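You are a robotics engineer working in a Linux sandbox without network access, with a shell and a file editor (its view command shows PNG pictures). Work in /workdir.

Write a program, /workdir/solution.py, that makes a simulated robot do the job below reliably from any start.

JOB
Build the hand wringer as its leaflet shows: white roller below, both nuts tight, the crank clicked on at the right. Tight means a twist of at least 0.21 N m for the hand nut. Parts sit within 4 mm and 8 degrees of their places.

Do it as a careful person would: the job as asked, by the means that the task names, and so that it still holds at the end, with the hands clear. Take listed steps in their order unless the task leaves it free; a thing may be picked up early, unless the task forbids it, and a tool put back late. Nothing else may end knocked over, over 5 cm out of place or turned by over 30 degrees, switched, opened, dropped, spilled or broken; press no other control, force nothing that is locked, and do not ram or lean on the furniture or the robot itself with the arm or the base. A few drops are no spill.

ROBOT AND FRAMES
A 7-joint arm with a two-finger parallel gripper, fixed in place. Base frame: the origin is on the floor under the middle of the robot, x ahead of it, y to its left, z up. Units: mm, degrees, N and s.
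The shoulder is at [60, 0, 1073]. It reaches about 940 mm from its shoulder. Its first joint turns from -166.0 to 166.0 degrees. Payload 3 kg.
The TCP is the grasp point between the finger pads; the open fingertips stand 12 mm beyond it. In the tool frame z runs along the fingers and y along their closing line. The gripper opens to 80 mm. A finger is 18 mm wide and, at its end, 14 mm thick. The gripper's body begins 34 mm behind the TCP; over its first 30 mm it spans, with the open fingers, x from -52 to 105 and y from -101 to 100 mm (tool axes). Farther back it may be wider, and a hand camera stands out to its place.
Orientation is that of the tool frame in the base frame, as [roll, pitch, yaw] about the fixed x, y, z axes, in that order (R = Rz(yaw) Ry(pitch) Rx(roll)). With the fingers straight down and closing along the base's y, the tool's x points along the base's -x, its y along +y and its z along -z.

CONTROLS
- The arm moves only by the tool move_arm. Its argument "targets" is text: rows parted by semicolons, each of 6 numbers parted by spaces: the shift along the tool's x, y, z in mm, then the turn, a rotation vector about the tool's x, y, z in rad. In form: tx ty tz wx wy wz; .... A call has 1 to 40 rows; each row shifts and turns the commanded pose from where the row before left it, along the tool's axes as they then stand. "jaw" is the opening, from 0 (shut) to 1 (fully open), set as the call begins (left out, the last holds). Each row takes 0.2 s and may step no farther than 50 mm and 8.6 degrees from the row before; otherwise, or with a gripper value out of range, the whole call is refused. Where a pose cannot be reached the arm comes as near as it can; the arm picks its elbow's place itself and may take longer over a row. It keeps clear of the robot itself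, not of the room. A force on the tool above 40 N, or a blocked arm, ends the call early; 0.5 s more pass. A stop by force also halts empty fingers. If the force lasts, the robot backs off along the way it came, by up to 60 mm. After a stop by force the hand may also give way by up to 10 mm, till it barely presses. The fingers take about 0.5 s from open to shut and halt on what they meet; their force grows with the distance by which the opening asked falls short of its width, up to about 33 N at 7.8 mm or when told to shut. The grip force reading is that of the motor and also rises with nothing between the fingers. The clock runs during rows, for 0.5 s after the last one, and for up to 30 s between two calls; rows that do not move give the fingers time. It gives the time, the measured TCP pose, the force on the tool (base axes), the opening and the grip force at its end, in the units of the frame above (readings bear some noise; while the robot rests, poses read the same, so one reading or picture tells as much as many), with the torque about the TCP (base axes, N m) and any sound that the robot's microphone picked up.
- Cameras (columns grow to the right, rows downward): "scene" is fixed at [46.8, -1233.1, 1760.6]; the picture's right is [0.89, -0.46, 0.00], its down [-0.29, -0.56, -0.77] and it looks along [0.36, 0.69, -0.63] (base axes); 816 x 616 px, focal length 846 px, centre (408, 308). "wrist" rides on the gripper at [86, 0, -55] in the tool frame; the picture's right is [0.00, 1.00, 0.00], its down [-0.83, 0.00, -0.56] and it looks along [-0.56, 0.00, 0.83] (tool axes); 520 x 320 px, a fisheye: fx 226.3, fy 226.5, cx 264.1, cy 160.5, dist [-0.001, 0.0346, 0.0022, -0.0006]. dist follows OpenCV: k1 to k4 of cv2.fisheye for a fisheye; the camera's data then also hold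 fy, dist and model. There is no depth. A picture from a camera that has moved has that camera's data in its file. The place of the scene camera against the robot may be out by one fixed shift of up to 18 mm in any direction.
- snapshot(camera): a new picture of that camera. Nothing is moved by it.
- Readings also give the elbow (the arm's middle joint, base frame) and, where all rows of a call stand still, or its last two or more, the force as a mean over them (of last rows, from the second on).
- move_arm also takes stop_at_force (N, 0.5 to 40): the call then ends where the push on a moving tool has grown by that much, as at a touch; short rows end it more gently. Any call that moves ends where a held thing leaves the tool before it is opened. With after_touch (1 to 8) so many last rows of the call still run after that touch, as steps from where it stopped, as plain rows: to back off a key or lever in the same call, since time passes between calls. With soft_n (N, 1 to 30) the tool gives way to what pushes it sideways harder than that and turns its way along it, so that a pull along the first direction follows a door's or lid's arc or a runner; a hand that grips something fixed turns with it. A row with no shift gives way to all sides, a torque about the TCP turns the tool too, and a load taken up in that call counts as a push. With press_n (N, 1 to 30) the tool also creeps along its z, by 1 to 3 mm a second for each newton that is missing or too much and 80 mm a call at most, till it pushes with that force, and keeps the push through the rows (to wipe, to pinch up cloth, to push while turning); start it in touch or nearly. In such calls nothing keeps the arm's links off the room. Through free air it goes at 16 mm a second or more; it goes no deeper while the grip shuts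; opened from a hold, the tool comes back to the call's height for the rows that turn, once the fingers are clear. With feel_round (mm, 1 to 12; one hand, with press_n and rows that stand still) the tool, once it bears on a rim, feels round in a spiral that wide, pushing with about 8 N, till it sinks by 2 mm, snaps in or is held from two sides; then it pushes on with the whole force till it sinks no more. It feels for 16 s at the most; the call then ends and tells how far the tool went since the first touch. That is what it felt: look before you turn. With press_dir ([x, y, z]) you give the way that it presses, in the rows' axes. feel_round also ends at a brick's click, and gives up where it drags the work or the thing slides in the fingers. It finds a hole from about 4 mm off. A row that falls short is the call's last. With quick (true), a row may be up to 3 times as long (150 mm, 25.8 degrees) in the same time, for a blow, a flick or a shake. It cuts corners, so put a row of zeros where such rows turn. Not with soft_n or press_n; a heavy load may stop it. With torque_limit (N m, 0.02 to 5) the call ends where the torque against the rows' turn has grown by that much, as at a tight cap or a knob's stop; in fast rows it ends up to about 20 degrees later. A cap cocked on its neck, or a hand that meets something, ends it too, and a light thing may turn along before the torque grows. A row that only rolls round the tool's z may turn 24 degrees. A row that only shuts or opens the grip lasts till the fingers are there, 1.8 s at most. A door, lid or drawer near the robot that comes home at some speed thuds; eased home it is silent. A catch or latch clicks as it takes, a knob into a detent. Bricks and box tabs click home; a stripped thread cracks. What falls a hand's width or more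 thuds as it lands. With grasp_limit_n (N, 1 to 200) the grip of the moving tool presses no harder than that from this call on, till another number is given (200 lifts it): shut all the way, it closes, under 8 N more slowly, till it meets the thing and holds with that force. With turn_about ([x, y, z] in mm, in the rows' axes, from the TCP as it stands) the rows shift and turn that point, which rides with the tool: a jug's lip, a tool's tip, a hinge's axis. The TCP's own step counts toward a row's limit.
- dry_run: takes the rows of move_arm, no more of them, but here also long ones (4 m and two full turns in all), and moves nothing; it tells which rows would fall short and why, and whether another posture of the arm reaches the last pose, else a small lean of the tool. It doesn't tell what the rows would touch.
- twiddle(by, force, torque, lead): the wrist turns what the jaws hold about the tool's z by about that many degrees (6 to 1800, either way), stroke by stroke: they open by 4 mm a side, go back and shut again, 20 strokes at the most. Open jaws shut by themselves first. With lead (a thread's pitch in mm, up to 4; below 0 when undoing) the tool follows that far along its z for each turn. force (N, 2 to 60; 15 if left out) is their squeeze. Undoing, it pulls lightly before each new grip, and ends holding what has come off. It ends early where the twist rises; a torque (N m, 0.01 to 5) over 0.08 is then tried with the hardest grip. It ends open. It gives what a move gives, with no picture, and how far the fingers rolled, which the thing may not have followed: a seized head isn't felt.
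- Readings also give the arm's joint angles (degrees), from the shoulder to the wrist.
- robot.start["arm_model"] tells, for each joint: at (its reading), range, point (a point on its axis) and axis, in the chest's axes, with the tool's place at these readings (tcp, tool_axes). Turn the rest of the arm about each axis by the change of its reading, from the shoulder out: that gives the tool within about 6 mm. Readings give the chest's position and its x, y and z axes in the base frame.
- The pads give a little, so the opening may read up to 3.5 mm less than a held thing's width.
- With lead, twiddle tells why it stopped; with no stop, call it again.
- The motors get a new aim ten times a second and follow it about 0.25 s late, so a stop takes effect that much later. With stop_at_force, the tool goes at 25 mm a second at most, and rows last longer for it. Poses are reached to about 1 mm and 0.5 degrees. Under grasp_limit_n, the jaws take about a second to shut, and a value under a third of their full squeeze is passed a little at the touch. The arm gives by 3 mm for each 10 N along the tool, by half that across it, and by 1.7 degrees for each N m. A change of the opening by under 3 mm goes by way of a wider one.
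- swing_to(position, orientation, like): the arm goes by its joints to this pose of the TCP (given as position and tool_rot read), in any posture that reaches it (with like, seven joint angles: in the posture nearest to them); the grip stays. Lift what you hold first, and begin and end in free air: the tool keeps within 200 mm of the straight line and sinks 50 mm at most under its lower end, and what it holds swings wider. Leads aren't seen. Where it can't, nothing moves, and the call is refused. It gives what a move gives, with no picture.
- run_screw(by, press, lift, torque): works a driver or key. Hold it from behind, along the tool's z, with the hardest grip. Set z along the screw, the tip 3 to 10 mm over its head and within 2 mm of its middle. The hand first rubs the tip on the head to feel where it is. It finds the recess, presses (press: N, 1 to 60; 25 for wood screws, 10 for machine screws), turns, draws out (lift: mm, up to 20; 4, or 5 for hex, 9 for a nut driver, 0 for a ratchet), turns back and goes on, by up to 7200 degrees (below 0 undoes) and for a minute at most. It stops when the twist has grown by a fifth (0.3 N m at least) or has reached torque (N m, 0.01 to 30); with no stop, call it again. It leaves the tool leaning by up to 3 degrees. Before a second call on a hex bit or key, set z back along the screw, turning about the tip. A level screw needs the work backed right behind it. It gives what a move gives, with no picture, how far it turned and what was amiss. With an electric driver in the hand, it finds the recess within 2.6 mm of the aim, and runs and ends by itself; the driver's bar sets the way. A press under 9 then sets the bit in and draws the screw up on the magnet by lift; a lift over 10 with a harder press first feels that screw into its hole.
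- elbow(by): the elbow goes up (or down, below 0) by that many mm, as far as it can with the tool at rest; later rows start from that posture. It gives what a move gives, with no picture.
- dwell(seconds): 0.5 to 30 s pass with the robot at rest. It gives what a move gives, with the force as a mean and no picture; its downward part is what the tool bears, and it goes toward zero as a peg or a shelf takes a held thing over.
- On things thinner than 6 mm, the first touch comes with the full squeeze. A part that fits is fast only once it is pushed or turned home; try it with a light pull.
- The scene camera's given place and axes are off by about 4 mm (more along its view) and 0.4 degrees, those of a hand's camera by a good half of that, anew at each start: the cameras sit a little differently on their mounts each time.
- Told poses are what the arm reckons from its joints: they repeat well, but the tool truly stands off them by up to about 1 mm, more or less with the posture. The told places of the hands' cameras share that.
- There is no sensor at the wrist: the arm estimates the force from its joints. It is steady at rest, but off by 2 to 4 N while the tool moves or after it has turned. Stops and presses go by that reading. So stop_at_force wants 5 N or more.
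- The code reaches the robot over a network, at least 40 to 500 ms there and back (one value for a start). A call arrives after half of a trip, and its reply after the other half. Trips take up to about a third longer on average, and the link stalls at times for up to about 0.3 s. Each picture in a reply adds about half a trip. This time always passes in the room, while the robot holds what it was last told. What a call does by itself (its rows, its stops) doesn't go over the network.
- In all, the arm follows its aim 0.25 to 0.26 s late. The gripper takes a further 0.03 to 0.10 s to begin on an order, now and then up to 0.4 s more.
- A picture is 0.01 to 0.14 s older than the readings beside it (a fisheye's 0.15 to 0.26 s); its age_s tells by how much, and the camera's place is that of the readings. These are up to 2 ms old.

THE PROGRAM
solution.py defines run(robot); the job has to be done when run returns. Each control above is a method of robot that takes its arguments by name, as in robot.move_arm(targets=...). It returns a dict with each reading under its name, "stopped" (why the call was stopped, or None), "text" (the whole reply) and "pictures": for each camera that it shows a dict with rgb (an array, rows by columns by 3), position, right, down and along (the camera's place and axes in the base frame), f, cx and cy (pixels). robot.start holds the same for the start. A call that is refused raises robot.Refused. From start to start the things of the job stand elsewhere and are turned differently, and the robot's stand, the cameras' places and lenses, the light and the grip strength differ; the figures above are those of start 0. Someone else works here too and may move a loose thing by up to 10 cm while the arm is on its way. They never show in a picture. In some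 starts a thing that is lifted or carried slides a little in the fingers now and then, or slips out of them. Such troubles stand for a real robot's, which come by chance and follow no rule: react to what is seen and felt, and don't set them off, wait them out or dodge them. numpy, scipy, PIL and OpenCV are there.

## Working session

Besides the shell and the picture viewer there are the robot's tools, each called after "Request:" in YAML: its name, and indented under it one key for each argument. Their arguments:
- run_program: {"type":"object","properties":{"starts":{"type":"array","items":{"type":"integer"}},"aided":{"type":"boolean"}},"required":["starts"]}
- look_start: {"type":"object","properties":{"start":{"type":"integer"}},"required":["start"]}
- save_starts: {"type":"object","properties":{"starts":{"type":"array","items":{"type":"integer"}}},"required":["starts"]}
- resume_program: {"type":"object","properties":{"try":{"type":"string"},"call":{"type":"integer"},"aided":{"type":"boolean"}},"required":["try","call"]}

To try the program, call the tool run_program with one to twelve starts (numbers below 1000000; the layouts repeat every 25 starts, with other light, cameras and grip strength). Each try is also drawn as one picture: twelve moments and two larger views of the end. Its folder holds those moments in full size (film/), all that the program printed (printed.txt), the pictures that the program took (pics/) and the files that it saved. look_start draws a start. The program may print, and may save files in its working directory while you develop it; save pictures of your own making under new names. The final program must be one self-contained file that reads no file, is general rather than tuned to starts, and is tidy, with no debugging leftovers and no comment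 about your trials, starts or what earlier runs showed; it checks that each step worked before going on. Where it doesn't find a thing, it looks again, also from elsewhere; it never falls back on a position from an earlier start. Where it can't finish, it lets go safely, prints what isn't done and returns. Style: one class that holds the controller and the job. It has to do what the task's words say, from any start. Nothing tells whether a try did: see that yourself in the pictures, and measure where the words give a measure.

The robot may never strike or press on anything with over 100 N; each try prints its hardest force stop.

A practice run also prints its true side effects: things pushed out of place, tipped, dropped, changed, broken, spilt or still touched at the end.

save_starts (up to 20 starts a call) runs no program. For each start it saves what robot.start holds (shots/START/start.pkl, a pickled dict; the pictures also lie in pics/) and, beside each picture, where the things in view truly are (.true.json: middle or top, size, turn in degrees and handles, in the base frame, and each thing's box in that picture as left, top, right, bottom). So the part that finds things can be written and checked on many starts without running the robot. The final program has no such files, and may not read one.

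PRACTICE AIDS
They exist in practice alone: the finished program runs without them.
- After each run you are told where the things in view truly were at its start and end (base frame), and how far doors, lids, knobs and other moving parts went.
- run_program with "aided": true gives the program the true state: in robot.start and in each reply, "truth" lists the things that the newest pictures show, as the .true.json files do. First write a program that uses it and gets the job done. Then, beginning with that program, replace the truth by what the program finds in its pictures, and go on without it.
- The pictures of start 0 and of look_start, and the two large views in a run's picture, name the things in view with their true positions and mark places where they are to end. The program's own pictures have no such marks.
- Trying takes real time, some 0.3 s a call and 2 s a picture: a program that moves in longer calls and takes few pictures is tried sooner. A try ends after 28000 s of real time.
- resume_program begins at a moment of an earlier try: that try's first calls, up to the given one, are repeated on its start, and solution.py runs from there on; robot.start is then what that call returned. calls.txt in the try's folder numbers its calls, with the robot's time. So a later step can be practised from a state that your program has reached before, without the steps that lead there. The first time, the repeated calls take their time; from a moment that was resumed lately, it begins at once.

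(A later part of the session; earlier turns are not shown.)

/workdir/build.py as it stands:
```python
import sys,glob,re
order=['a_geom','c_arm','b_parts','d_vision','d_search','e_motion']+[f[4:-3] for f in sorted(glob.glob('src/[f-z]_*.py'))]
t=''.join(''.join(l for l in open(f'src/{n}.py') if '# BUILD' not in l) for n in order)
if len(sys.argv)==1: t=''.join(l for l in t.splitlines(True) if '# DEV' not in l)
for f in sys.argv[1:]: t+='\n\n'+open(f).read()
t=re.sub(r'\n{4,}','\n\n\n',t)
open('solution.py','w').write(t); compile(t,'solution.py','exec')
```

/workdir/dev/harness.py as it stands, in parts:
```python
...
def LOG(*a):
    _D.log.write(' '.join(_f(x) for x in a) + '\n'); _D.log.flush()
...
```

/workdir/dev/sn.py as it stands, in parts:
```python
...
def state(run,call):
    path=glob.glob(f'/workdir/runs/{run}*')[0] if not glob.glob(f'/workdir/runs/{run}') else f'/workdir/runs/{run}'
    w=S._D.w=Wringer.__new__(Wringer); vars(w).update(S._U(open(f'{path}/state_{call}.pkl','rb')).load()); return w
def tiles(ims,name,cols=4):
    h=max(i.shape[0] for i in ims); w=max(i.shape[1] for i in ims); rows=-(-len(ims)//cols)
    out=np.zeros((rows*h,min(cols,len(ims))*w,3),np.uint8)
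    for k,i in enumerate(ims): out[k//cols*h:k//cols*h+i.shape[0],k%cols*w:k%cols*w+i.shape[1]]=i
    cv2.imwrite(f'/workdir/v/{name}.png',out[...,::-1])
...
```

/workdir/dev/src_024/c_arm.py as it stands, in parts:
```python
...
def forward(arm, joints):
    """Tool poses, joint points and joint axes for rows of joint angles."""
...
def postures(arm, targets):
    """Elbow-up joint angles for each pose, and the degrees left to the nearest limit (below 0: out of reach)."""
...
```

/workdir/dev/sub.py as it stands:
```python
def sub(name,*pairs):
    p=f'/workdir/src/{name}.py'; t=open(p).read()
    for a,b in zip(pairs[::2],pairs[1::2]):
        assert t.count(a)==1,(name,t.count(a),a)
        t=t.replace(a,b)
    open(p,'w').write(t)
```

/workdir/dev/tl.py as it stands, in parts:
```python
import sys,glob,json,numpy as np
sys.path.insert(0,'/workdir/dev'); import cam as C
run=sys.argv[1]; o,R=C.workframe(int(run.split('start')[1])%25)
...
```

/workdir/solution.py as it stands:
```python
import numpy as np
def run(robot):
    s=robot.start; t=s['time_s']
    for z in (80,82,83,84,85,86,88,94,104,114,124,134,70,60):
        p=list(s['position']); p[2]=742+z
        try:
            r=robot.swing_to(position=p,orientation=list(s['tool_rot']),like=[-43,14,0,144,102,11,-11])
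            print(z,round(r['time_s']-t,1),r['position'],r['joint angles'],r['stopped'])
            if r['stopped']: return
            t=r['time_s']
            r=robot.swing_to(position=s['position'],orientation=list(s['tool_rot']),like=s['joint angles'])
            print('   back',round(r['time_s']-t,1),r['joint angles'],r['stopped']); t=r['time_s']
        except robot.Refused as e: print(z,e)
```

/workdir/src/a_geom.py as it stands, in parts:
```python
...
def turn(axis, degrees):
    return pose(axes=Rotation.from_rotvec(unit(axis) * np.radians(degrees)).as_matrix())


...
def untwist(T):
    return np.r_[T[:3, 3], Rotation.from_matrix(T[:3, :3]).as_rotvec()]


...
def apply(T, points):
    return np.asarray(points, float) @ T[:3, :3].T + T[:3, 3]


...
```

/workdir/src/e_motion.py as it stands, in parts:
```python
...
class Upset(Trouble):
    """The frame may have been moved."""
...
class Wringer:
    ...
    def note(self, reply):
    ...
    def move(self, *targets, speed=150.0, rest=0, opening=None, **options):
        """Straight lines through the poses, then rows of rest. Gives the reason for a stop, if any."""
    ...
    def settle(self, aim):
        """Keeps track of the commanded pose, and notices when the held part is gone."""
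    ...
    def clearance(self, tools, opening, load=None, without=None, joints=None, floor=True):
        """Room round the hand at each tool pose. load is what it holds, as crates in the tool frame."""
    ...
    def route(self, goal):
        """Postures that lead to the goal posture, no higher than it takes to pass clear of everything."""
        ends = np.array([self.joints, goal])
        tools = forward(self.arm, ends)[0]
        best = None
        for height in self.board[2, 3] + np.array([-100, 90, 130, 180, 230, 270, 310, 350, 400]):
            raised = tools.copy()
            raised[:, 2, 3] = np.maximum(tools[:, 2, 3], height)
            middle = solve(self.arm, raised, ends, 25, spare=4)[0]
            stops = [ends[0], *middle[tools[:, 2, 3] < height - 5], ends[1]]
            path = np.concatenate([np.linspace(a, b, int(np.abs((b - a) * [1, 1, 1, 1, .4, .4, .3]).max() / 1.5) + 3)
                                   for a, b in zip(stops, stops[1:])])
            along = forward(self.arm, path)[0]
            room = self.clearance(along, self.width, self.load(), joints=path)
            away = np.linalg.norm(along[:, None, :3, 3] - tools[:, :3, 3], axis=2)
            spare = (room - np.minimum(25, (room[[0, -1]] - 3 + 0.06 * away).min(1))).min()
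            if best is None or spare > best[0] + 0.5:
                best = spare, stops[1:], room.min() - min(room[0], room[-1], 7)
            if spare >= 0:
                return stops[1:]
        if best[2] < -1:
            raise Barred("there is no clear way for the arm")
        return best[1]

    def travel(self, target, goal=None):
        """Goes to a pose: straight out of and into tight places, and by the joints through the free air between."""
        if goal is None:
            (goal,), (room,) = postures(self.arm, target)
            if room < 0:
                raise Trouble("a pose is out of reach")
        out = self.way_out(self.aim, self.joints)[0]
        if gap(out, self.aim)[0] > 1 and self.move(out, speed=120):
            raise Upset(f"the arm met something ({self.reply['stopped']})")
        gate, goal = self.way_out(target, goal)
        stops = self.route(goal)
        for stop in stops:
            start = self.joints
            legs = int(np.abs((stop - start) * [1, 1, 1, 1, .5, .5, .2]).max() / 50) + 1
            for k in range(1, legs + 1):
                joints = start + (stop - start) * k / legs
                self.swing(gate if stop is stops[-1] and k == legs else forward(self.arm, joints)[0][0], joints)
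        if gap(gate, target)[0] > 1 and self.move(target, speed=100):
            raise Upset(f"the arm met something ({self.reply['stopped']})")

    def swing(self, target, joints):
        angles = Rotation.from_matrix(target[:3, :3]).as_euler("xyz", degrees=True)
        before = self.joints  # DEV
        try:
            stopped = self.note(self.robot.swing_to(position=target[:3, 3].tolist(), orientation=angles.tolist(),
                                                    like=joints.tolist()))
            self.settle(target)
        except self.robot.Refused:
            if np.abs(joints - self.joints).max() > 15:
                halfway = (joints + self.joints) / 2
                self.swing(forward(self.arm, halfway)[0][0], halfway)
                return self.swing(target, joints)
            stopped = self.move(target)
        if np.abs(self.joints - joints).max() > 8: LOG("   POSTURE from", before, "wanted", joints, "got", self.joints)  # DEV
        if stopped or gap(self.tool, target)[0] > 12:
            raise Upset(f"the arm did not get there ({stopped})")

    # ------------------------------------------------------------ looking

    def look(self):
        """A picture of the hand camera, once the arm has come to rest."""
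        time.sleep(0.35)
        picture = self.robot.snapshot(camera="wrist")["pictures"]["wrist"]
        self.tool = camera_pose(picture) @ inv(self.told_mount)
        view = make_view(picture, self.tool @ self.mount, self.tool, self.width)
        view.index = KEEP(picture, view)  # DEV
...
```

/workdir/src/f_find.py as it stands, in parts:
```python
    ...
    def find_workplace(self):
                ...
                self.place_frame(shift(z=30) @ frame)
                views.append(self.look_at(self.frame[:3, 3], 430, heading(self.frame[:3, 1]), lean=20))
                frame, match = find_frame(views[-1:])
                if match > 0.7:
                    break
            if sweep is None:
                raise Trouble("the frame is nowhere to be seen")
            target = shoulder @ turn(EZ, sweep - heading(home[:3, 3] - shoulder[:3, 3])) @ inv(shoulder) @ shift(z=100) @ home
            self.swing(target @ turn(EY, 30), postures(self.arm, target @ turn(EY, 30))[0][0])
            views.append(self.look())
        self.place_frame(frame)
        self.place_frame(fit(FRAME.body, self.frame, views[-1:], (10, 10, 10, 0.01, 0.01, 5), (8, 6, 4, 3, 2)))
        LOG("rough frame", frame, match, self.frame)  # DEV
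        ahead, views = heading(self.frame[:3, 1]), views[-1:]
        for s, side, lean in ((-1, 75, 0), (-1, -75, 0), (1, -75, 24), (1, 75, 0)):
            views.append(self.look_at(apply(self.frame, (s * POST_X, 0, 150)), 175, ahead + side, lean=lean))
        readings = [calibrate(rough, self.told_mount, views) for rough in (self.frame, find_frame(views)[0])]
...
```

```bash
cd /workdir && grep -c REFUSED runs/0[12]*/log.txt | grep -v ":0"; grep -h -B2 -A3 REFUSED runs/02[0134]*/log.txt | cut -c1-150 | head -90
```

```text
runs/011_start17/log.txt:1
runs/012_start17/log.txt:2
runs/018_start17/log.txt:1
runs/019_start1/log.txt:3
runs/020_start12/log.txt:1
runs/020_start14/log.txt:3
runs/020_start15/log.txt:1
runs/020_start5/log.txt:4
runs/020_start6/log.txt:6
runs/020_start7/log.txt:2
runs/021_start22/log.txt:2
runs/021_start23/log.txt:1
runs/021_start26/log.txt:2
runs/021_start28/log.txt:2
runs/021_start42/log.txt:1
runs/023_start105/log.txt:7
runs/023_start109/log.txt:1
runs/023_start112/log.txt:1
runs/024_start105/log.txt:4
 #128 held crank [301.2 -77.2 41.9 -0.03 -0.25 65.1] score 0.30 pics [101]
   slide [0.31 -0.09 0.74 0.09 0.20 -0.13] [0.30 0.31 0.23 0.22] truth off [0.97 -0.56 0.59]
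   c542 swing_to REFUSED it found no way there; nothing moved
   c543 t1102 swing  [264.0 17.2 84.4] F [3.32 -1.06 3.30] w 21.60  
   c544 t1106 swing  [204.3 -2.92 84.4] F [5.80 0.84 10.7] w 21.60  
   c545 t1106 move_  [196.6 -0.94 77.8] F [7.36 0.84 7.80] w 21.60  
--
   slide [-0.39 -0.00 -0.04 -0.00 0.58 0.00] [0.22 0.24 0.27 0.26] truth off [-0.70 -0.75 0.18]
   c524 t1124 swing  [299.8 -18.8 129.6] F [-0.57 1.98 -0.90] w 21.10  
   c524 swing_to REFUSED it found no way there; nothing moved
   c525 t1127 swing  [254.5 -11.9 111.2] F [-2.19 0.49 -0.40] w 21.10  
   c526 t1130 swing  [214.8 -0.37 130.1] F [-3.46 -0.21 0.30] w 21.10  
   c527 t1131 swing  [215.1 0.45 85.6] F [-3.89 -0.64 0.80] w 21.10  
--
   slide [-8.15 -0.01 8.12 0.00 4.54 0.02] [0.19 0.23 0.30 0.30] truth off [7.19 -0.72 -9.92]
   c602 t1307 swing  [307.3 -21.4 129.5] F [0.85 -1.27 -0.40] w 20.90  
   c602 swing_to REFUSED it found no way there; nothing moved
   c603 t1310 swing  [260.7 -12.5 114.3] F [-0.85 -1.13 -0.20] w 20.90  
   c604 t1313 swing  [218.0 0.05 130.2] F [-1.35 -1.77 -0.20] w 20.90  
   c605 t1314 swing  [217.6 0.10 96.2] F [-1.56 -2.12 -0.70] w 20.90  
--
TROUBLE the crank sits badly in the fingers
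   c617 t1351 move_  [199.2 1.49 97.7] F [-0.71 -0.71 -1.20] w 20.90  
   c617 swing_to REFUSED it found no way there; nothing moved
   c618 t1354 swing  [255.7 -20.1 63.1] F [1.48 -0.21 -1.10] w 20.90  
   c619 t1357 swing  [304.1 -18.6 90.7] F [2.55 1.69 -0.40] w 20.90  
   c620 t1358 swing  [304.3 -18.2 55.0] F [2.62 1.62 -2.40] w 20.90  
--
   slide [-0.65 -0.11 1.40 0.09 2.56 -0.25] [0.28 0.30 0.28 0.27] truth off [1.65 0.40 1.95]
   c625 t1301 swing  [305.0 -162.0 90.3] F [-1.76 -0.37 -1.60] w 21.10  
   c625 swing_to REFUSED it found no way there; nothing moved
   c626 t1304 swing  [263.3 -79.6 90.7] F [-0.06 -0.50 -0.10] w 21.10  
   c627 t1308 swing  [203.9 -2.89 90.8] F [-0.68 -1.85 0.30] w 21.10  
   c628 t1309 swing  [204.2 -2.73 85.6] F [-0.32 -2.91 1.20] w 21.10  
--
 #74 held pressure pad [-448.7 -216.6 40.5 -18.1 18.6 134.0] score 0.29 pics [65]
   slide [-0.64 -0.01 -0.29 0.01 0.27 -0.02] [0.29 0.24 0.29 0.16] truth off [-0.99 -0.47 -0.51]
   c266 swing_to REFUSED it found no way there; nothing moved
   c267 t465 swing  [-456.1 -205.3 142.0] F [0.20 -1.70 0.20] w 24.10  
   c267 swing_to REFUSED it found no way there; nothing moved
   c268 t466 move_  [-453.8 -215.6 229.9] F [0.10 0.00 -1.50] w 24.10  
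   POSTURE from [109.5 6.50 7.50 138.9 -5.00 53.3 -102.8] wanted [110.7 -5.05 6.87 137.4 -2.61 66.2 -104.8] got [127.7 -5.10 -10.0 137.5 -4.20 66.3 -1
   c269 t468 swing  [-243.4 -25.0 230.4] F [-0.10 -2.10 2.50] w 24.10  
--
   slide [-0.32 0.11 0.51 -0.11 0.02 0.11] [0.47 0.49 0.21 0.13] truth off [-1.70 -0.60 -0.78]
   c337 t576 swing  [412.4 -100.6 230.0] F [0.60 -0.60 -2.10] w 57.70  
   c337 swing_to REFUSED it found no way there; nothing moved
   c337 swing_to REFUSED it found no way there; nothing moved
   c338 t578 swing  [383.4 -116.9 221.3] F [0.60 0.30 0.10] w 57.70  
   c339 t580 swing  [358.1 -140.0 219.5] F [0.70 3.10 1.00] w 57.70  
   c340 t584 swing  [320.9 -205.0 230.2] F [-2.10 4.50 3.20] w 57.70  
--
   c512 t1245 swing  [253.6 -154.7 310.6] F [-0.40 -1.70 2.40] w 39.80  
   c513 t1248 swing  [217.8 -66.7 464.2] F [-1.41 -2.89 4.20] w 39.80  
   c513 swing_to REFUSED it found no way there; nothing moved
   c514 t1250 swing  [279.9 -111.6 421.2] F [-1.41 -4.00 1.80] w 39.80  
   c514 swing_to REFUSED it found no way there; nothing moved
   c515 t1252 swing  [281.0 -160.0 366.6] F [-0.11 -3.80 3.30] w 39.80  
   c515 swing_to REFUSED it found no way there; nothing moved
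   c515 swing_to REFUSED it found no way there; nothing moved
   c516 t1255 move_  [271.0 -191.2 337.9] F [-1.51 -3.10 0.80] w 39.80  
   POSTURE from [-47.0 -43.5 -38.4 150.4 112.5 -17.1 22.8] wanted [-44.4 -45.3 -40.6 151.2 122.4 -23.1 22.9] got [-48.4 -42.3 -39.3 149.3 132.2 -20.6 
   c516 swing_to REFUSED it found no way there; nothing moved
   c517 t1256 move_  [254.5 -226.5 313.4] F [-1.31 -2.59 3.90] w 39.80  
   POSTURE from [-48.4 -42.3 -39.3 149.3 132.2 -20.6 13.1] wanted [-41.8 -47.1 -42.8 152.1 132.3 -29.0 23.1] got [-49.3 -41.7 -40.8 149.6 147.1 -24.9 
   c518 t1258 swing  [274.6 -189.5 212.7] F [-1.61 -3.79 3.30] w 39.80  
--
   slide [-0.51 -0.04 -0.05 -0.02 1.23 -0.01] [0.36 0.36 0.36 0.36] truth off [-0.00 -0.19 1.10]
   c525 t1271 swing  [254.8 -212.4 90.6] F [-0.00 -1.20 -1.30] w 21.40  
   c525 swing_to REFUSED it found no way there; nothing moved
   c526 t1275 swing  [230.6 -61.7 106.2] F [0.90 -0.00 -0.50] w 21.40  
   c527 t1278 swing  [204.6 -2.03 90.1] F [0.91 3.80 -4.30] w 21.40  
   c528 t1279 swing  [204.6 -1.83 83.6] F [0.21 3.60 -3.70] w 21.40  
--
   slide [-0.12 -0.13 0.09 0.16 0.18 -0.16] [0.55 0.55 0.27 0.18] truth off [0.70 -0.14 0.64]
   c307 t494 swing  [453.1 -8.94 350.3] F [-0.21 0.07 -1.70] w 57.80  
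   c307 swing_to REFUSED it found no way there; nothing moved
   c307 swing_to REFUSED it found no way there; nothing moved
   c308 t496 swing  [330.9 19.4 332.5] F [0.99 1.84 -2.50] w 57.80  
   c309 t498 swing  [213.0 25.9 325.6] F [3.54 2.96 -3.80] w 57.80  
   c310 t501 swing  [-0.17 -0.52 350.7] F [6.09 5.22 -4.80] w 57.80  
--
   slide [-0.57 -0.03 -0.85 -0.01 -1.31 0.06] [0.50 0.50 0.48 0.49 0.08 0.14] truth off [0.63 -0.10 0.32]
   c60 t160 swing  [-243.0 120.1 88.9] F [1.34 1.49 0.40] w 24.60  
   c60 swing_to REFUSED it found no way there; nothing moved
   c60 swing_to REFUSED it found no way there; nothing moved
   c61 t162 swing  [-277.0 91.4 82.6] F [-0.78 -0.49 0.40] w 24.60  
   c62 t164 swing  [-315.0 60.4 79.6] F [1.20 0.49 -1.00] w 24.60  
   c63 t168 swing  [-399.8 -3.89 90.4] F [2.55 2.12 -0.70] w 24.60  
--
```

```bash
cd /workdir && ls runs/028_start109/film runs/029_start109/film; cat runs/029_start109/calls.txt | tail -30
```

```text
runs/028_start109/film:
00_557s.png
01_557s.png
02_557s.png
03_557s.png
04_557s.png
05_557s.png
06_564s.png
07_564s.png
08_564s.png
09_564s.png
10_564s.png
11_564s.png

runs/029_start109/film:
00_557s.png
01_557s.png
02_588s.png
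03_588s.png
04_588s.png
05_588s.png
06_621s.png
07_621s.png
08_621s.png
09_621s.png
10_629s.png
11_629s.png
324 552.5 s snapshot
325 557.2 s swing_to
326 561.1 s swing_to
327 563.9 s swing_to
328 566.6 s swing_to
329 569.2 s swing_to
330 571.9 s swing_to
331 574.4 s swing_to
332 577.4 s swing_to
333 580.1 s swing_to
334 583.1 s swing_to
335 585.6 s swing_to
336 588.4 s swing_to
337 591.4 s swing_to
338 593.9 s swing_to
339 596.6 s swing_to
340 597.5 s swing_to
341 600.1 s swing_to
342 602.5 s swing_to
343 604.9 s swing_to
344 607.2 s swing_to
345 609.5 s swing_to
346 611.7 s swing_to
347 613.9 s swing_to
348 616.0 s swing_to
349 618.2 s swing_to
350 620.9 s swing_to
351 623.6 s swing_to
352 626.3 s swing_to
353 629.3 s swing_to
```

```bash
cd /workdir && export OMP_NUM_THREADS=1 OPENBLAS_NUM_THREADS=1; python build.py dev/harness.py; cat > dev/q.py <<'E'
from sn import *
w=state('024_start109',339); w.width=80
F=inv(w.frame)
a=np.array([-62.6, -30.4, 8.8, 144.5, 27.8, 46.7, 62.5])
for b in ([-43.0, 15.0, -0.4, 143.3, 103.8, 11.6, -12.4],[-46.8, 10.6, 3.7, 145.9, 95.5, 10.5, -4.2],[-26.2, 5.0, -16.9, 149.2, 84.3, 12.4, 8.3],[-40.4, 16.9, -3.2, 142.3, 106.5, 12.4, -15.0],[-39.2, 18.7, -4.7, 141.5, 109.4, 13.6, -18.0]):
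    path=np.linspace(a,b,21); T,P,_=forward(w.arm,path); print(w.clearance(T,80,joints=path).round())
print(P[::5,5],T[::5,:3,3])
ims=[cv2.imread(f)[...,::-1] for f in sorted(glob.glob('/workdir/runs/029_start109/film/*'))]
print(ims[0].shape)
tiles([cv2.resize(ims[k],None,fx=.7,fy=.7) for k in (0,2,6,10)],'a',2)
E
python dev/q.py
```

```text
[30. 30. 30. 30. 30. 30. 30. 30. 30. 30. 23. 21. 25. 28. 30. 30. 30. 22.  8. 10. 17.]
[30. 30. 30. 30. 30. 30. 30. 30. 30. 30. 25. 18. 15. 18. 20. 23. 24. 26. 27. 14. 21.]
[30. 30. 30. 30. 30. 30. 30. 30. 30. 30. 30. 24. 17. 11.  5.  7.  9. 11. 12. 14. 14.]
[30. 30. 30. 30. 30. 30. 30. 30. 30. 29. 23. 24. 28. 30. 30. 30. 28. 14. -0. 11. 13.]
[30. 30. 30. 30. 30. 30. 30. 30. 30. 29. 22. 27. 28. 30. 30. 30. 21.  6.  0. 11.  7.]
[[ 244.78 -232.66 1303.63]
 [ 275.37 -263.68 1241.88]
 [ 304.61 -279.49 1170.34]
 [ 327.33 -280.33 1092.67]
 [ 339.01 -268.37 1012.93]] [[ 357.95 -342.22 1142.98]
 [ 401.64 -358.72 1081.76]
 [ 418.73 -371.49  999.69]
 [ 404.51 -368.46  900.62]
 [ 357.46 -341.63  801.04]]
(400, 640, 3)
```

View /workdir/v/a.png

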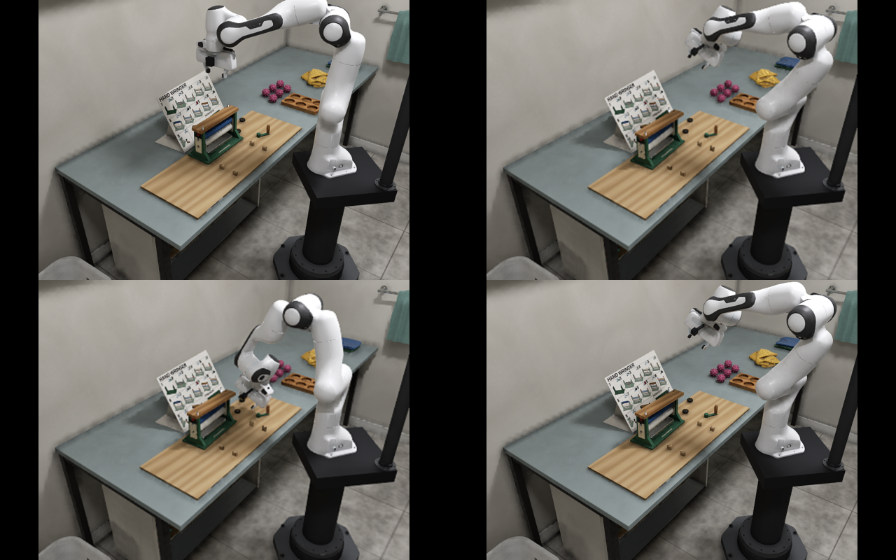

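```bash
cd /workdir && cat > solution.py <<'E'
import numpy as np
def run(robot):
    s=robot.start; t=s['time_s']
    def where():
        return [x['centre'] for x in robot.snapshot(camera='scene')['truth'] if x['name'] in('wringer frame','top beam')]
    for z in (80,82,83,84,85,86,88,94,104,114,124,134,70):
        p=list(s['position']); p[2]=742+z
        try:
            t=robot.dwell(seconds=.5)['time_s']
            r=robot.swing_to(position=p,orientation=list(s['tool_rot']),like=[-43,14,0,144,102,11,-11])
            print(z,round(r['time_s']-t,1),r['joint angles'],r['stopped'],where())
            if r['stopped']: return
            t=robot.dwell(seconds=.5)['time_s']
            r=robot.swing_to(position=s['position'],orientation=list(s['tool_rot']),like=s['joint angles'])
            print('   back',round(r['time_s']-t,1),r['joint angles'],r['stopped'],where())
        except robot.Refused as e: print(z,e)
E
```

```text
(no output)
```

Request:
resume_program:
  try: "022_start109"
  call: 326
  aided: true

```text
start 109: the program ran to its end; ended at 654 s after 74 calls; force stops 0; side effects: none; picture: runs/030_start109/film.png
truly, at the start (base frame, mm): drain pan middle [763.0, -28.0, 752.0], turned -135.0 degrees; bearing block middle [651.0, 83.0, 762.0], turned 128.0 degrees; bearing block middle [590.0, 31.0, 762.0], turned 142.0 degrees; bearing block middle [750.0, 58.0, 762.0], turned -152.0 degrees; bearing block middle [619.0, 200.0, 762.0], turned -104.0 degrees; pressure pad middle [831.0, 120.0, 750.0], turned 152.0 degrees; buffer middle [454.0, 91.0, 740.0], turned -142.0 degrees; pressure pad middle [869.0, -25.0, 748.0], turned 173.0 degrees; buffer middle [746.0, 166.0, 752.0], turned -161.0 degrees; drive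 roller middle [432.0, -139.0, 765.0], turned -45.0 degrees; top roller middle [388.0, -77.0, 765.0], turned -45.0 degrees; top beam middle [224.0, -439.0, 749.0], turned -47.0 degrees; hand nut middle [403.0, -349.0, 750.0], turned -155.0 degrees; hand nut middle [358.0, -465.0, 750.0], turned -50.0 degrees; crank middle [276.0, -302.0, 771.0], turned -164.0 degrees; wringer frame middle [533.0, -222.0, 835.0], turned -135.0 degrees
truly, at the end (base frame, mm): drain pan middle [535.0, -222.0, 766.0], turned -134.0 degrees; bearing block middle [447.0, -312.0, 807.0], turned 46.0 degrees; bearing block middle [621.0, -133.0, 807.0], turned -134.0 degrees; bearing block middle [622.0, -133.0, 848.0], turned -134.0 degrees; bearing block middle [447.0, -312.0, 848.0], turned -134.0 degrees; pressure pad middle [447.0, -313.0, 881.0], turned -134.0 degrees; buffer middle [447.0, -313.0, 890.0], turned -110.0 degrees; pressure pad middle [622.0, -133.0, 882.0], turned -134.0 degrees; buffer middle [623.0, -132.0, 891.0], turned -28.0 degrees; drive roller middle [525.0, -232.0, 820.0], turned -44.0 degrees; top roller middle [535.0, -221.0, 861.0], turned -44.0 degrees; top beam middle [538.0, -224.0, 922.0], turned 47.0 degrees; hand nut middle [403.0, -349.0, 750.0], turned -155.0 degrees; hand nut middle [358.0, -465.0, 750.0], turned -50.0 degrees; crank middle [276.0, -302.0, 771.0], turned -164.0 degrees; wringer frame middle [535.0, -223.0, 835.0], turned -134.0 degrees
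6.4, 62.9] None [[533.0, -222.0, 908.0], [533.0, -222.0, 835.0]]
82 3.0 [-42.2, 14.6, -1.2, 143.6, 102.6, 11.7, -11.3] None [[533.0, -222.0, 908.0], [533.0, -222.0, 835.0]]
   back 2.8 [-61.0, -30.3, 7.5, 144.6, 26.9, 46.2, 63.2] None [[533.0, -222.0, 908.0], [533.0, -222.0, 835.0]]
83 2.7 [-42.5, 14.4, -0.9, 143.7, 102.3, 11.7, -11.0] None [[533.0, -222.0, 908.0], [533.0, -222.0, 835.0]]
   back 2.7 [-61.2, -30.3, 7.6, 144.7, 27.2, 46.1, 62.9] None [[533.0, -222.0, 908.0], [533.0, -222.0, 835.0]]
84 2.7 [-42.2, 14.2, -1.3, 143.8, 102.6, 11.9, -11.4] None [[533.0, -222.0, 908.0], [533.0, -222.0, 835.0]]
   back 2.7 [-61.4, -30.3, 7.7, 144.5, 27.1, 46.5, 62.8] None [[533.0, -222.0, 908.0], [533.0, -222.0, 835.0]]
85 it found no way there; nothing moved
86 2.6 [-42.0, 13.8, -1.3, 144.0, 101.9, 11.6, -10.5] None [[533.0, -222.0, 908.0], [533.0, -222.0, 835.0]]
   back 2.8 [-62.2, -30.3, 8.5, 144.6, 27.6, 46.4, 62.6] None [[533.0, -222.0, 908.0], [533.0, -222.0, 835.0]]
88 2.5 [-41.3, 13.5, -1.9, 144.2, 101.0, 11.7, -9.4] None [[533.0, -222.0, 908.0], [533.0, -222.0, 835.0]]
   back 2.7 [-61.3, -30.3, 7.8, 144.5, 26.8, 46.4, 63.2] None [[533.0, -222.0, 908.0], [533.0, -222.0, 835.0]]
94 2.7 [-42.8, 12.5, -0.3, 144.7, 99.4, 11.2, -8.0] None [[533.0, -222.0, 908.0], [533.0, -222.0, 835.0]]
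   back 2.7 [-62.2, -30.3, 8.3, 144.4, 27.9, 46.7, 62.4] None [[533.0, -222.0, 908.0], [533.0, -222.0, 835.0]]
104 2.4 [-46.8, 10.6, 3.8, 145.9, 95.5, 10.5, -4.1] None [[533.0, -222.0, 908.0], [533.0, -222.0, 835.0]]
   back 2.6 [-62.7, -30.3, 8.9, 144.4, 28.0, 46.9, 62.4] None [[538.0, -224.0, 922.0], [535.0, -223.0, 835.0]]
114 2.3 [-37.5, 8.7, -5.6, 147.1, 91.2, 12.1, 1.2] None [[538.0, -224.0, 922.0], [535.0, -223.0, 835.0]]
   back 2.3 [-61.6, -30.3, 7.9, 144.5, 27.4, 46.6, 63.0] None [[538.0, -224.0, 922.0], [535.0, -223.0, 835.0]]
124 2.2 [-33.3, 6.9, -9.9, 148.1, 87.9, 12.3, 4.4] None [[538.0, -224.0, 922.0], [535.0, -223.0, 835.0]]
   back 2.3 [-61.3, -30.3, 7.7, 144.4, 26.6, 46.5, 63.4] None [[538.0, -224.0, 922.0], [535.0, -223.0, 835.0]]
134 2.1 [-34.5, 4.8, -8.8, 149.3, 84.0, 12.1, 8.0] None [[538.0, -224.0, 922.0], [535.0, -223.0, 835.0]]
   back 2.1 [-61.1, -30.3, 7.5, 144.6, 27.0, 46.3, 63.3] None [[538.0, -224.0, 922.0], [535.0, -223.0, 835.0]]
70 2.8 [-41.8, 16.8, -1.7, 142.2, 106.9, 12.1, -15.7] None [[538.0, -224.0, 922.0], [535.0, -223.0, 835.0]]
   back 2.7 [-62.0, -30.3, 8.3, 144.5, 27.6, 46.7, 62.8] None [[538.0, -224.0, 922.0], [535.0, -223.0, 835.0]]
```

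```bash
cd /workdir && cat > dev/x1.py <<'E'
def EXPERIMENT(w):
    w.note(w.robot.dwell(seconds=.5)); w.aim=w.tool
    a=w.joints.copy(); top=w.tool.copy()
    for z in (84,104,70):
        T=top.copy(); T[2,3]=742+z
        b=postures(w.arm,T)[0][0]
        for goal,end in ((b,T),(a,top)):
            P=list(forward(w.arm,np.linspace(w.joints,goal,11))[0][1:-1])+[end]
            rows=[untwist(inv(p)@q) for p,q in zip([w.aim]+P,P)]
            if z==84: print(w.robot.dry_run(targets="; ".join(" ".join(f"{v:.5f}" for v in r) for r in rows))['text'][:400])
            t=w.reply['time_s']
            s=w.move(*P,speed=245)
            print(z,round(w.reply['time_s']-t,1),goal.round(),w.joints.round(),np.round(gap(w.tool,end),1),s)
E
echo /workdir/runs/024_start109/state_339.pkl > resume.txt; python build.py dev/harness.py dev/x1.py
```

```text
(no output)
```

Request:
resume_program:
  try: "022_start109"
  call: 326

```text
start 109: the program ran to its end; ended at 578 s after 9 calls; force stops 0; side effects: none; picture: runs/031_start109/film.png
truly, at the start (base frame, mm): drain pan middle [763.0, -28.0, 752.0], turned -135.0 degrees; bearing block middle [651.0, 83.0, 762.0], turned 128.0 degrees; bearing block middle [590.0, 31.0, 762.0], turned 142.0 degrees; bearing block middle [750.0, 58.0, 762.0], turned -152.0 degrees; bearing block middle [619.0, 200.0, 762.0], turned -104.0 degrees; pressure pad middle [831.0, 120.0, 750.0], turned 152.0 degrees; buffer middle [454.0, 91.0, 740.0], turned -142.0 degrees; pressure pad middle [869.0, -25.0, 748.0], turned 173.0 degrees; buffer middle [746.0, 166.0, 752.0], turned -161.0 degrees; drive roller middle [432.0, -139.0, 765.0], turned -45.0 degrees; top roller middle [388.0, -77.0, 765.0],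 turned -45.0 degrees; top beam middle [224.0, -439.0, 749.0], turned -47.0 degrees; hand nut middle [403.0, -349.0, 750.0], turned -155.0 degrees; hand nut middle [358.0, -465.0, 750.0], turned -50.0 degrees; crank middle [276.0, -302.0, 771.0], turned -164.0 degrees; wringer frame middle [533.0, -222.0, 835.0], turned -135.0 degrees
truly, at the end (base frame, mm): drain pan middle [534.0, -222.0, 766.0], turned -135.0 degrees; bearing block middle [444.0, -310.0, 807.0], turned 45.0 degrees; bearing block middle [621.0, -134.0, 807.0], turned -135.0 degrees; bearing block middle [622.0, -133.0, 848.0], turned -135.0 degrees; bearing block middle [444.0, -310.0, 848.0], turned -135.0 degrees; pressure pad middle [445.0, -311.0, 881.0], turned -135.0 degrees; pressure pad middle [622.0, -133.0, 882.0], turned -135.0 degrees; buffer middle [623.0, -132.0, 891.0], turned -28.0 degrees; drive roller middle [523.0, -231.0, 820.0], turned -45.0 degrees; top roller middle [534.0, -220.0, 861.0], turned -45.0 degrees; top beam middle [533.0, -222.0, 908.0], turned 45.0 degrees; hand nut middle [403.0, -349.0, 750.0], turned -155.0 degrees; hand nut middle [358.0, -465.0, 750.0], turned -50.0 degrees; crank middle [276.0, -302.0, 771.0], turned -164.0 degrees; wringer frame middle [533.0, -222.0, 835.0], turned -135.0 degrees; wringer leaflet middle [634.0, -430.0, 863.0], turned -130.0 degrees
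every row is in reach
84 2.7 [-43.  14.   0. 144. 102.  11. -11.] [-47.  14.   4. 144. 103.  10. -12.] [1.4 0.2] None
every row is in reach
84 2.6 [-63. -30.   9. 144.  28.  47.  62.] [-63. -30.   9. 144.  27.  47.  63.] [1.4 0.4] None
104 2.9 [-43.  11.   0. 146.  95.  11.  -3.] [-44.  10.   1. 146.  95.  11.  -3.] [2.2 0.3] None
104 2.7 [-63. -30.   9. 144.  28.  47.  62.] [-61. -31.   8. 145.  27.  46.  62.] [1.3 0.3] None
70 2.6 [-44.  17.   0. 142. 107.  12. -16.] [-45.  17.   1. 142. 108.  11. -17.] [1.3 0.3] None
70 2.6 [-63. -30.   9. 144.  28.  47.  62.] [-61. -30.   8. 144.  27.  46.  63.] [1.9 0.2] None
```

```bash
cd /workdir && cat > dev/x1.py <<'E'
def EXPERIMENT(w):
    w.note(w.robot.dwell(seconds=.5)); w.aim=w.tool
    a=w.joints.copy(); top=w.tool.copy()
    T=top.copy(); T[2,3]=742+84
    b=postures(w.arm,T)[0][0]
    for P in forward(w.arm,np.linspace(a,b,15))[0]:
        w.move(P); out=[]
        for k in range(6):
            t=w.reply['time_s']; q=w.joints
            try:
                w.note(w.robot.swing_to(position=(P[:3,3]+np.random.randn(3)).tolist(),orientation=Rotation.from_matrix(P[:3,:3]).as_euler('xyz',degrees=True).tolist(),like=w.joints.tolist()))
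                out.append('%.1f/%.0f'%(w.reply['time_s']-t,np.abs(w.joints-q).max()))
            except w.robot.Refused as e: out.append('R')
        w.aim=w.tool
        print(apply(inv(w.frame),P[:3,3]).round(),*out)
E
python build.py dev/harness.py dev/x1.py; grep -ho "'stopped': [\"'][^']*'" runs/024_start1*/log.txt | sed 's/[0-9]\+/N/g' | sort | uniq -c; grep -m1 "now lies on" runs/024_start109/log.txt
```

```text
     25 'stopped': "stopped in row N: the force on the tool changed by as much as was asked; the commanded pose now lies on the row'
     15 'stopped': 'stopped in row N: it sank and bears again, or is held from two sides; the commanded pose is now the measured one'
      3 'stopped': 'the held thing left the tool; the commanded pose is now the measured one'
      1 'stopped': 'the twist at the wrist rose to the torque asked for'
   c41 t92 move_ stop_at_force=7 [-0.42 0.33 40.7] F [0.07 0.35 -0.80] w 55.60 {'stopped': "stopped in row 4: the force on the tool changed by as much as was asked; the commanded pose now lies on the row's line, as far along as the tool got", 'stopped in row 4': "the force on the tool changed by as much as was asked; the commanded pose now lies on the row's line, as far along as the tool got"} 
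```

Request:
resume_program:
  try: "022_start109"
  call: 326

```text
start 109: the program ran to its end; ended at 647 s after 106 calls; force stops 0; side effects: none; picture: runs/032_start109/film.png
truly, at the start (base frame, mm): drain pan middle [763.0, -28.0, 752.0], turned -135.0 degrees; bearing block middle [651.0, 83.0, 762.0], turned 128.0 degrees; bearing block middle [590.0, 31.0, 762.0], turned 142.0 degrees; bearing block middle [750.0, 58.0, 762.0], turned -152.0 degrees; bearing block middle [619.0, 200.0, 762.0], turned -104.0 degrees; pressure pad middle [831.0, 120.0, 750.0], turned 152.0 degrees; buffer middle [454.0, 91.0, 740.0], turned -142.0 degrees; pressure pad middle [869.0, -25.0, 748.0], turned 173.0 degrees; buffer middle [746.0, 166.0, 752.0], turned -161.0 degrees; drive roller middle [432.0, -139.0, 765.0], turned -45.0 degrees; top roller middle [388.0, -77.0, 765.0], turned -45.0 degrees; top beam middle [224.0, -439.0, 749.0], turned -47.0 degrees; hand nut middle [403.0, -349.0, 750.0], turned -155.0 degrees; hand nut middle [358.0, -465.0, 750.0], turned -50.0 degrees; crank middle [276.0, -302.0, 771.0], turned -164.0 degrees; wringer frame middle [533.0, -222.0, 835.0], turned -135.0 degrees
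truly, at the end (base frame, mm): drain pan middle [534.0, -222.0, 766.0], turned -135.0 degrees; bearing block middle [444.0, -310.0, 807.0], turned 45.0 degrees; bearing block middle [621.0, -134.0, 807.0], turned -135.0 degrees; bearing block middle [622.0, -133.0, 848.0], turned -135.0 degrees; bearing block middle [444.0, -310.0, 848.0], turned -135.0 degrees; pressure pad middle [445.0, -311.0, 881.0], turned -135.0 degrees; buffer middle [444.0, -311.0, 890.0], turned -110.0 degrees; pressure pad middle [622.0, -133.0, 882.0], turned -135.0 degrees; buffer middle [623.0, -132.0, 891.0], turned -28.0 degrees; drive roller middle [523.0, -231.0, 820.0], turned -45.0 degrees; top roller middle [534.0, -220.0, 861.0], turned -45.0 degrees; top beam middle [533.0, -222.0, 908.0], turned 45.0 degrees; hand nut middle [403.0, -349.0, 750.0], turned -155.0 degrees; hand nut middle [358.0, -465.0, 750.0], turned -50.0 degrees; crank middle [276.0, -302.0, 771.0], turned -164.0 degrees; wringer frame middle [533.0, -222.0, 835.0], turned -135.0 degrees
[208. -37. 400.] 0.8/0 0.8/1 0.9/0 0.7/0 0.8/1 0.8/0
[201. -24. 385.] 0.8/0 0.8/0 0.8/0 0.8/0 0.8/0 0.8/0
[196. -13. 369.] 0.8/0 0.8/0 0.8/0 0.8/0 0.8/0 0.8/0
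[192.  -2. 352.] 0.8/1 0.8/0 0.8/0 0.8/0 0.8/0 0.8/0
[189.   7. 333.] 0.7/0 0.8/0 0.8/0 0.8/0 0.8/0 0.8/0
[188.  14. 313.] 0.8/0 0.8/1 0.8/1 0.8/0 0.8/1 0.8/0
[187.  19. 291.] 0.8/0 0.8/0 0.8/0 0.8/0 0.8/1 0.8/0
[188.  22. 268.] 0.8/0 0.8/1 0.9/0 0.8/0 0.7/1 0.9/1
[189.  22. 243.] 0.8/1 0.8/0 0.8/0 0.8/0 0.8/0 0.8/0
[191.  20. 217.] 0.8/1 0.8/0 0.7/0 0.9/0 0.7/0 0.8/0
[194.  15. 191.] 0.8/1 0.8/0 0.8/0 0.8/0 0.8/0 0.8/0
[197.   7. 164.] 0.8/0 0.8/0 0.8/0 0.8/0 0.8/0 0.8/0
[200.  -5. 136.] 0.8/0 0.8/1 0.8/0 0.8/0 0.8/1 0.8/0
[204. -19. 110.] 0.8/2 0.8/1 0.9/1 0.8/0 0.8/0 0.8/1
[207. -37.  84.] 0.8/0 0.8/0 0.8/0 0.8/1 0.8/2 0.8/0
```

```bash
cd /workdir && export OMP_NUM_THREADS=1 OPENBLAS_NUM_THREADS=1; grep -ho "'stopped': [\"'][^']*'" runs/0*/log.txt | sed 's/[0-9]\+/N/g' | sort | uniq -c; python - <<'E'
import sys; sys.path.insert(0,'/workdir/dev')
from sub import sub
t=open('/workdir/src/e_motion.py').read()
a=t.index('        stops = self.route(goal)\n'); b=t.index('    # ------------------------------------------------------------ looking')
sub('e_motion',t[a:b],'''        stops = self.route(goal)
        legs = [np.linspace(a, b, int(np.abs((b - a) * [1, 1, 1, 1, .5, .5, .2]).max() / 50) + 1, endpoint=False)
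                for a, b in zip(stops, stops[1:])]
        stops = [*np.concatenate(legs), goal]
        for start, stop in zip(stops, stops[1:]):
            self.swing(start, stop, gate if stop is goal else None)
        if gap(gate, target)[0] > 1 and self.move(target, speed=100):
            raise Upset(f"the arm met something ({self.reply['stopped']})")

    def swing(self, start, stop, target=None):
        """Goes evenly from one posture to another. Rows keep the hand on that way, as swing_to may take one of its own;
        it only serves to set the posture, and the exact target if there is one, right at the end."""
        tools = forward(self.arm, np.linspace(start, stop, 11))[0]
        count = int(10 * np.max([np.divide(gap(a, b), (45, 7)) for a, b in zip(tools, tools[1:])])) + 1
        shares = np.minimum(np.arange(0.5, count + 1) / count, 1)
        stopped = self.move(*forward(self.arm, start + np.outer(shares, stop - start))[0], speed=245)
        if re.search("force|block", str(stopped)):
            raise Upset(f"the arm met something ({stopped})")
        if np.abs(self.joints - stop).max() > 8 or gap(self.tool, tools[-1])[0] > 5: LOG("   POSTURE from", start, "wanted", stop, "got", self.joints, *gap(self.tool, tools[-1]), stopped)  # DEV
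        if target is None and not stopped and np.abs(self.joints - stop).max() < 10:
            return
        target = tools[-1] if target is None else target
        angles = Rotation.from_matrix(target[:3, :3]).as_euler("xyz", degrees=True)
        try:
            stopped = self.note(self.robot.swing_to(position=target[:3, 3].tolist(), orientation=angles.tolist(),
                                                    like=stop.tolist()))
            self.settle(target)
        except self.robot.Refused:
            stopped = self.move(target)
        if stopped or gap(self.tool, target)[0] > 12:
            raise Upset(f"the arm did not get there ({stopped})")

''','''                best = spare, stops[1:], room''','''                best = spare, stops, room''','''                return stops[1:]''','''                return stops''',
'"""Postures that lead to the goal posture, no higher','"""Postures that lead from here to the goal posture, no higher')
sub('f_find','self.swing(target @ turn(EY, 30), postures(self.arm, target @ turn(EY, 30))[0][0])','self.swing(self.joints, postures(self.arm, target @ turn(EY, 30))[0][0])')
E
grep -n "route(\|swing(" src/*.py dev/p[123].py; python build.py dev/harness.py; cat lh
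```

```text
    217 'stopped': "stopped in row N: the force on the tool changed by as much as was asked; the commanded pose now lies on the row'
     97 'stopped': 'stopped in row N: it sank and bears again, or is held from two sides; the commanded pose is now the measured one'
      6 'stopped': 'stopped in row N: the arm was blocked (forearm on something outside); the commanded pose is now the measured one'
      2 'stopped': 'stopped in row N: the force on the tool passed its limit at N N (the readings are from after the stop); the commanded pose is now the measured one'
      6 'stopped': 'stopped in row N: the torque grew by the amount asked; the commanded pose is now the measured one'
      5 'stopped': 'the force on the tool passed its limit at N N (the readings are from after the stop); the commanded pose is now the measured one'
     23 'stopped': 'the held thing left the tool; the commanded pose is now the measured one'
      2 'stopped': 'the jaws are shut, and hold nothing'
     10 'stopped': 'the twist at the wrist rose to the torque asked for'
src/e_motion.py:118:    def route(self, goal):
src/e_motion.py:152:        stops = self.route(goal)
src/e_motion.py:157:            self.swing(start, stop, gate if stop is goal else None)
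src/e_motion.py:161:    def swing(self, start, stop, target=None):
src/f_find.py:25:            self.swing(self.joints, postures(self.arm, target @ turn(EY, 30))[0][0])
#!/bin/bash
sed -e "s/; the commanded pose[^'\"]*//; s/'s line, as far along as the tool got//; s/{'mean force': \[[^]]*\]}//; s/, 'stopped in row.*//; s/.'stops so far.*//; s/the force on the tool changed by as much as was asked/touch/" $(ls /workdir/runs/$1/log.txt 2>/dev/null || ls /workdir/runs/$1*/log.txt) | grep -v '^    [a-z ~^(]\|^  File' | grep -vE 'swing .* w [0-9.]+ *$' | grep -E "${2:-.}" | cut -c1-${3:-420}
```

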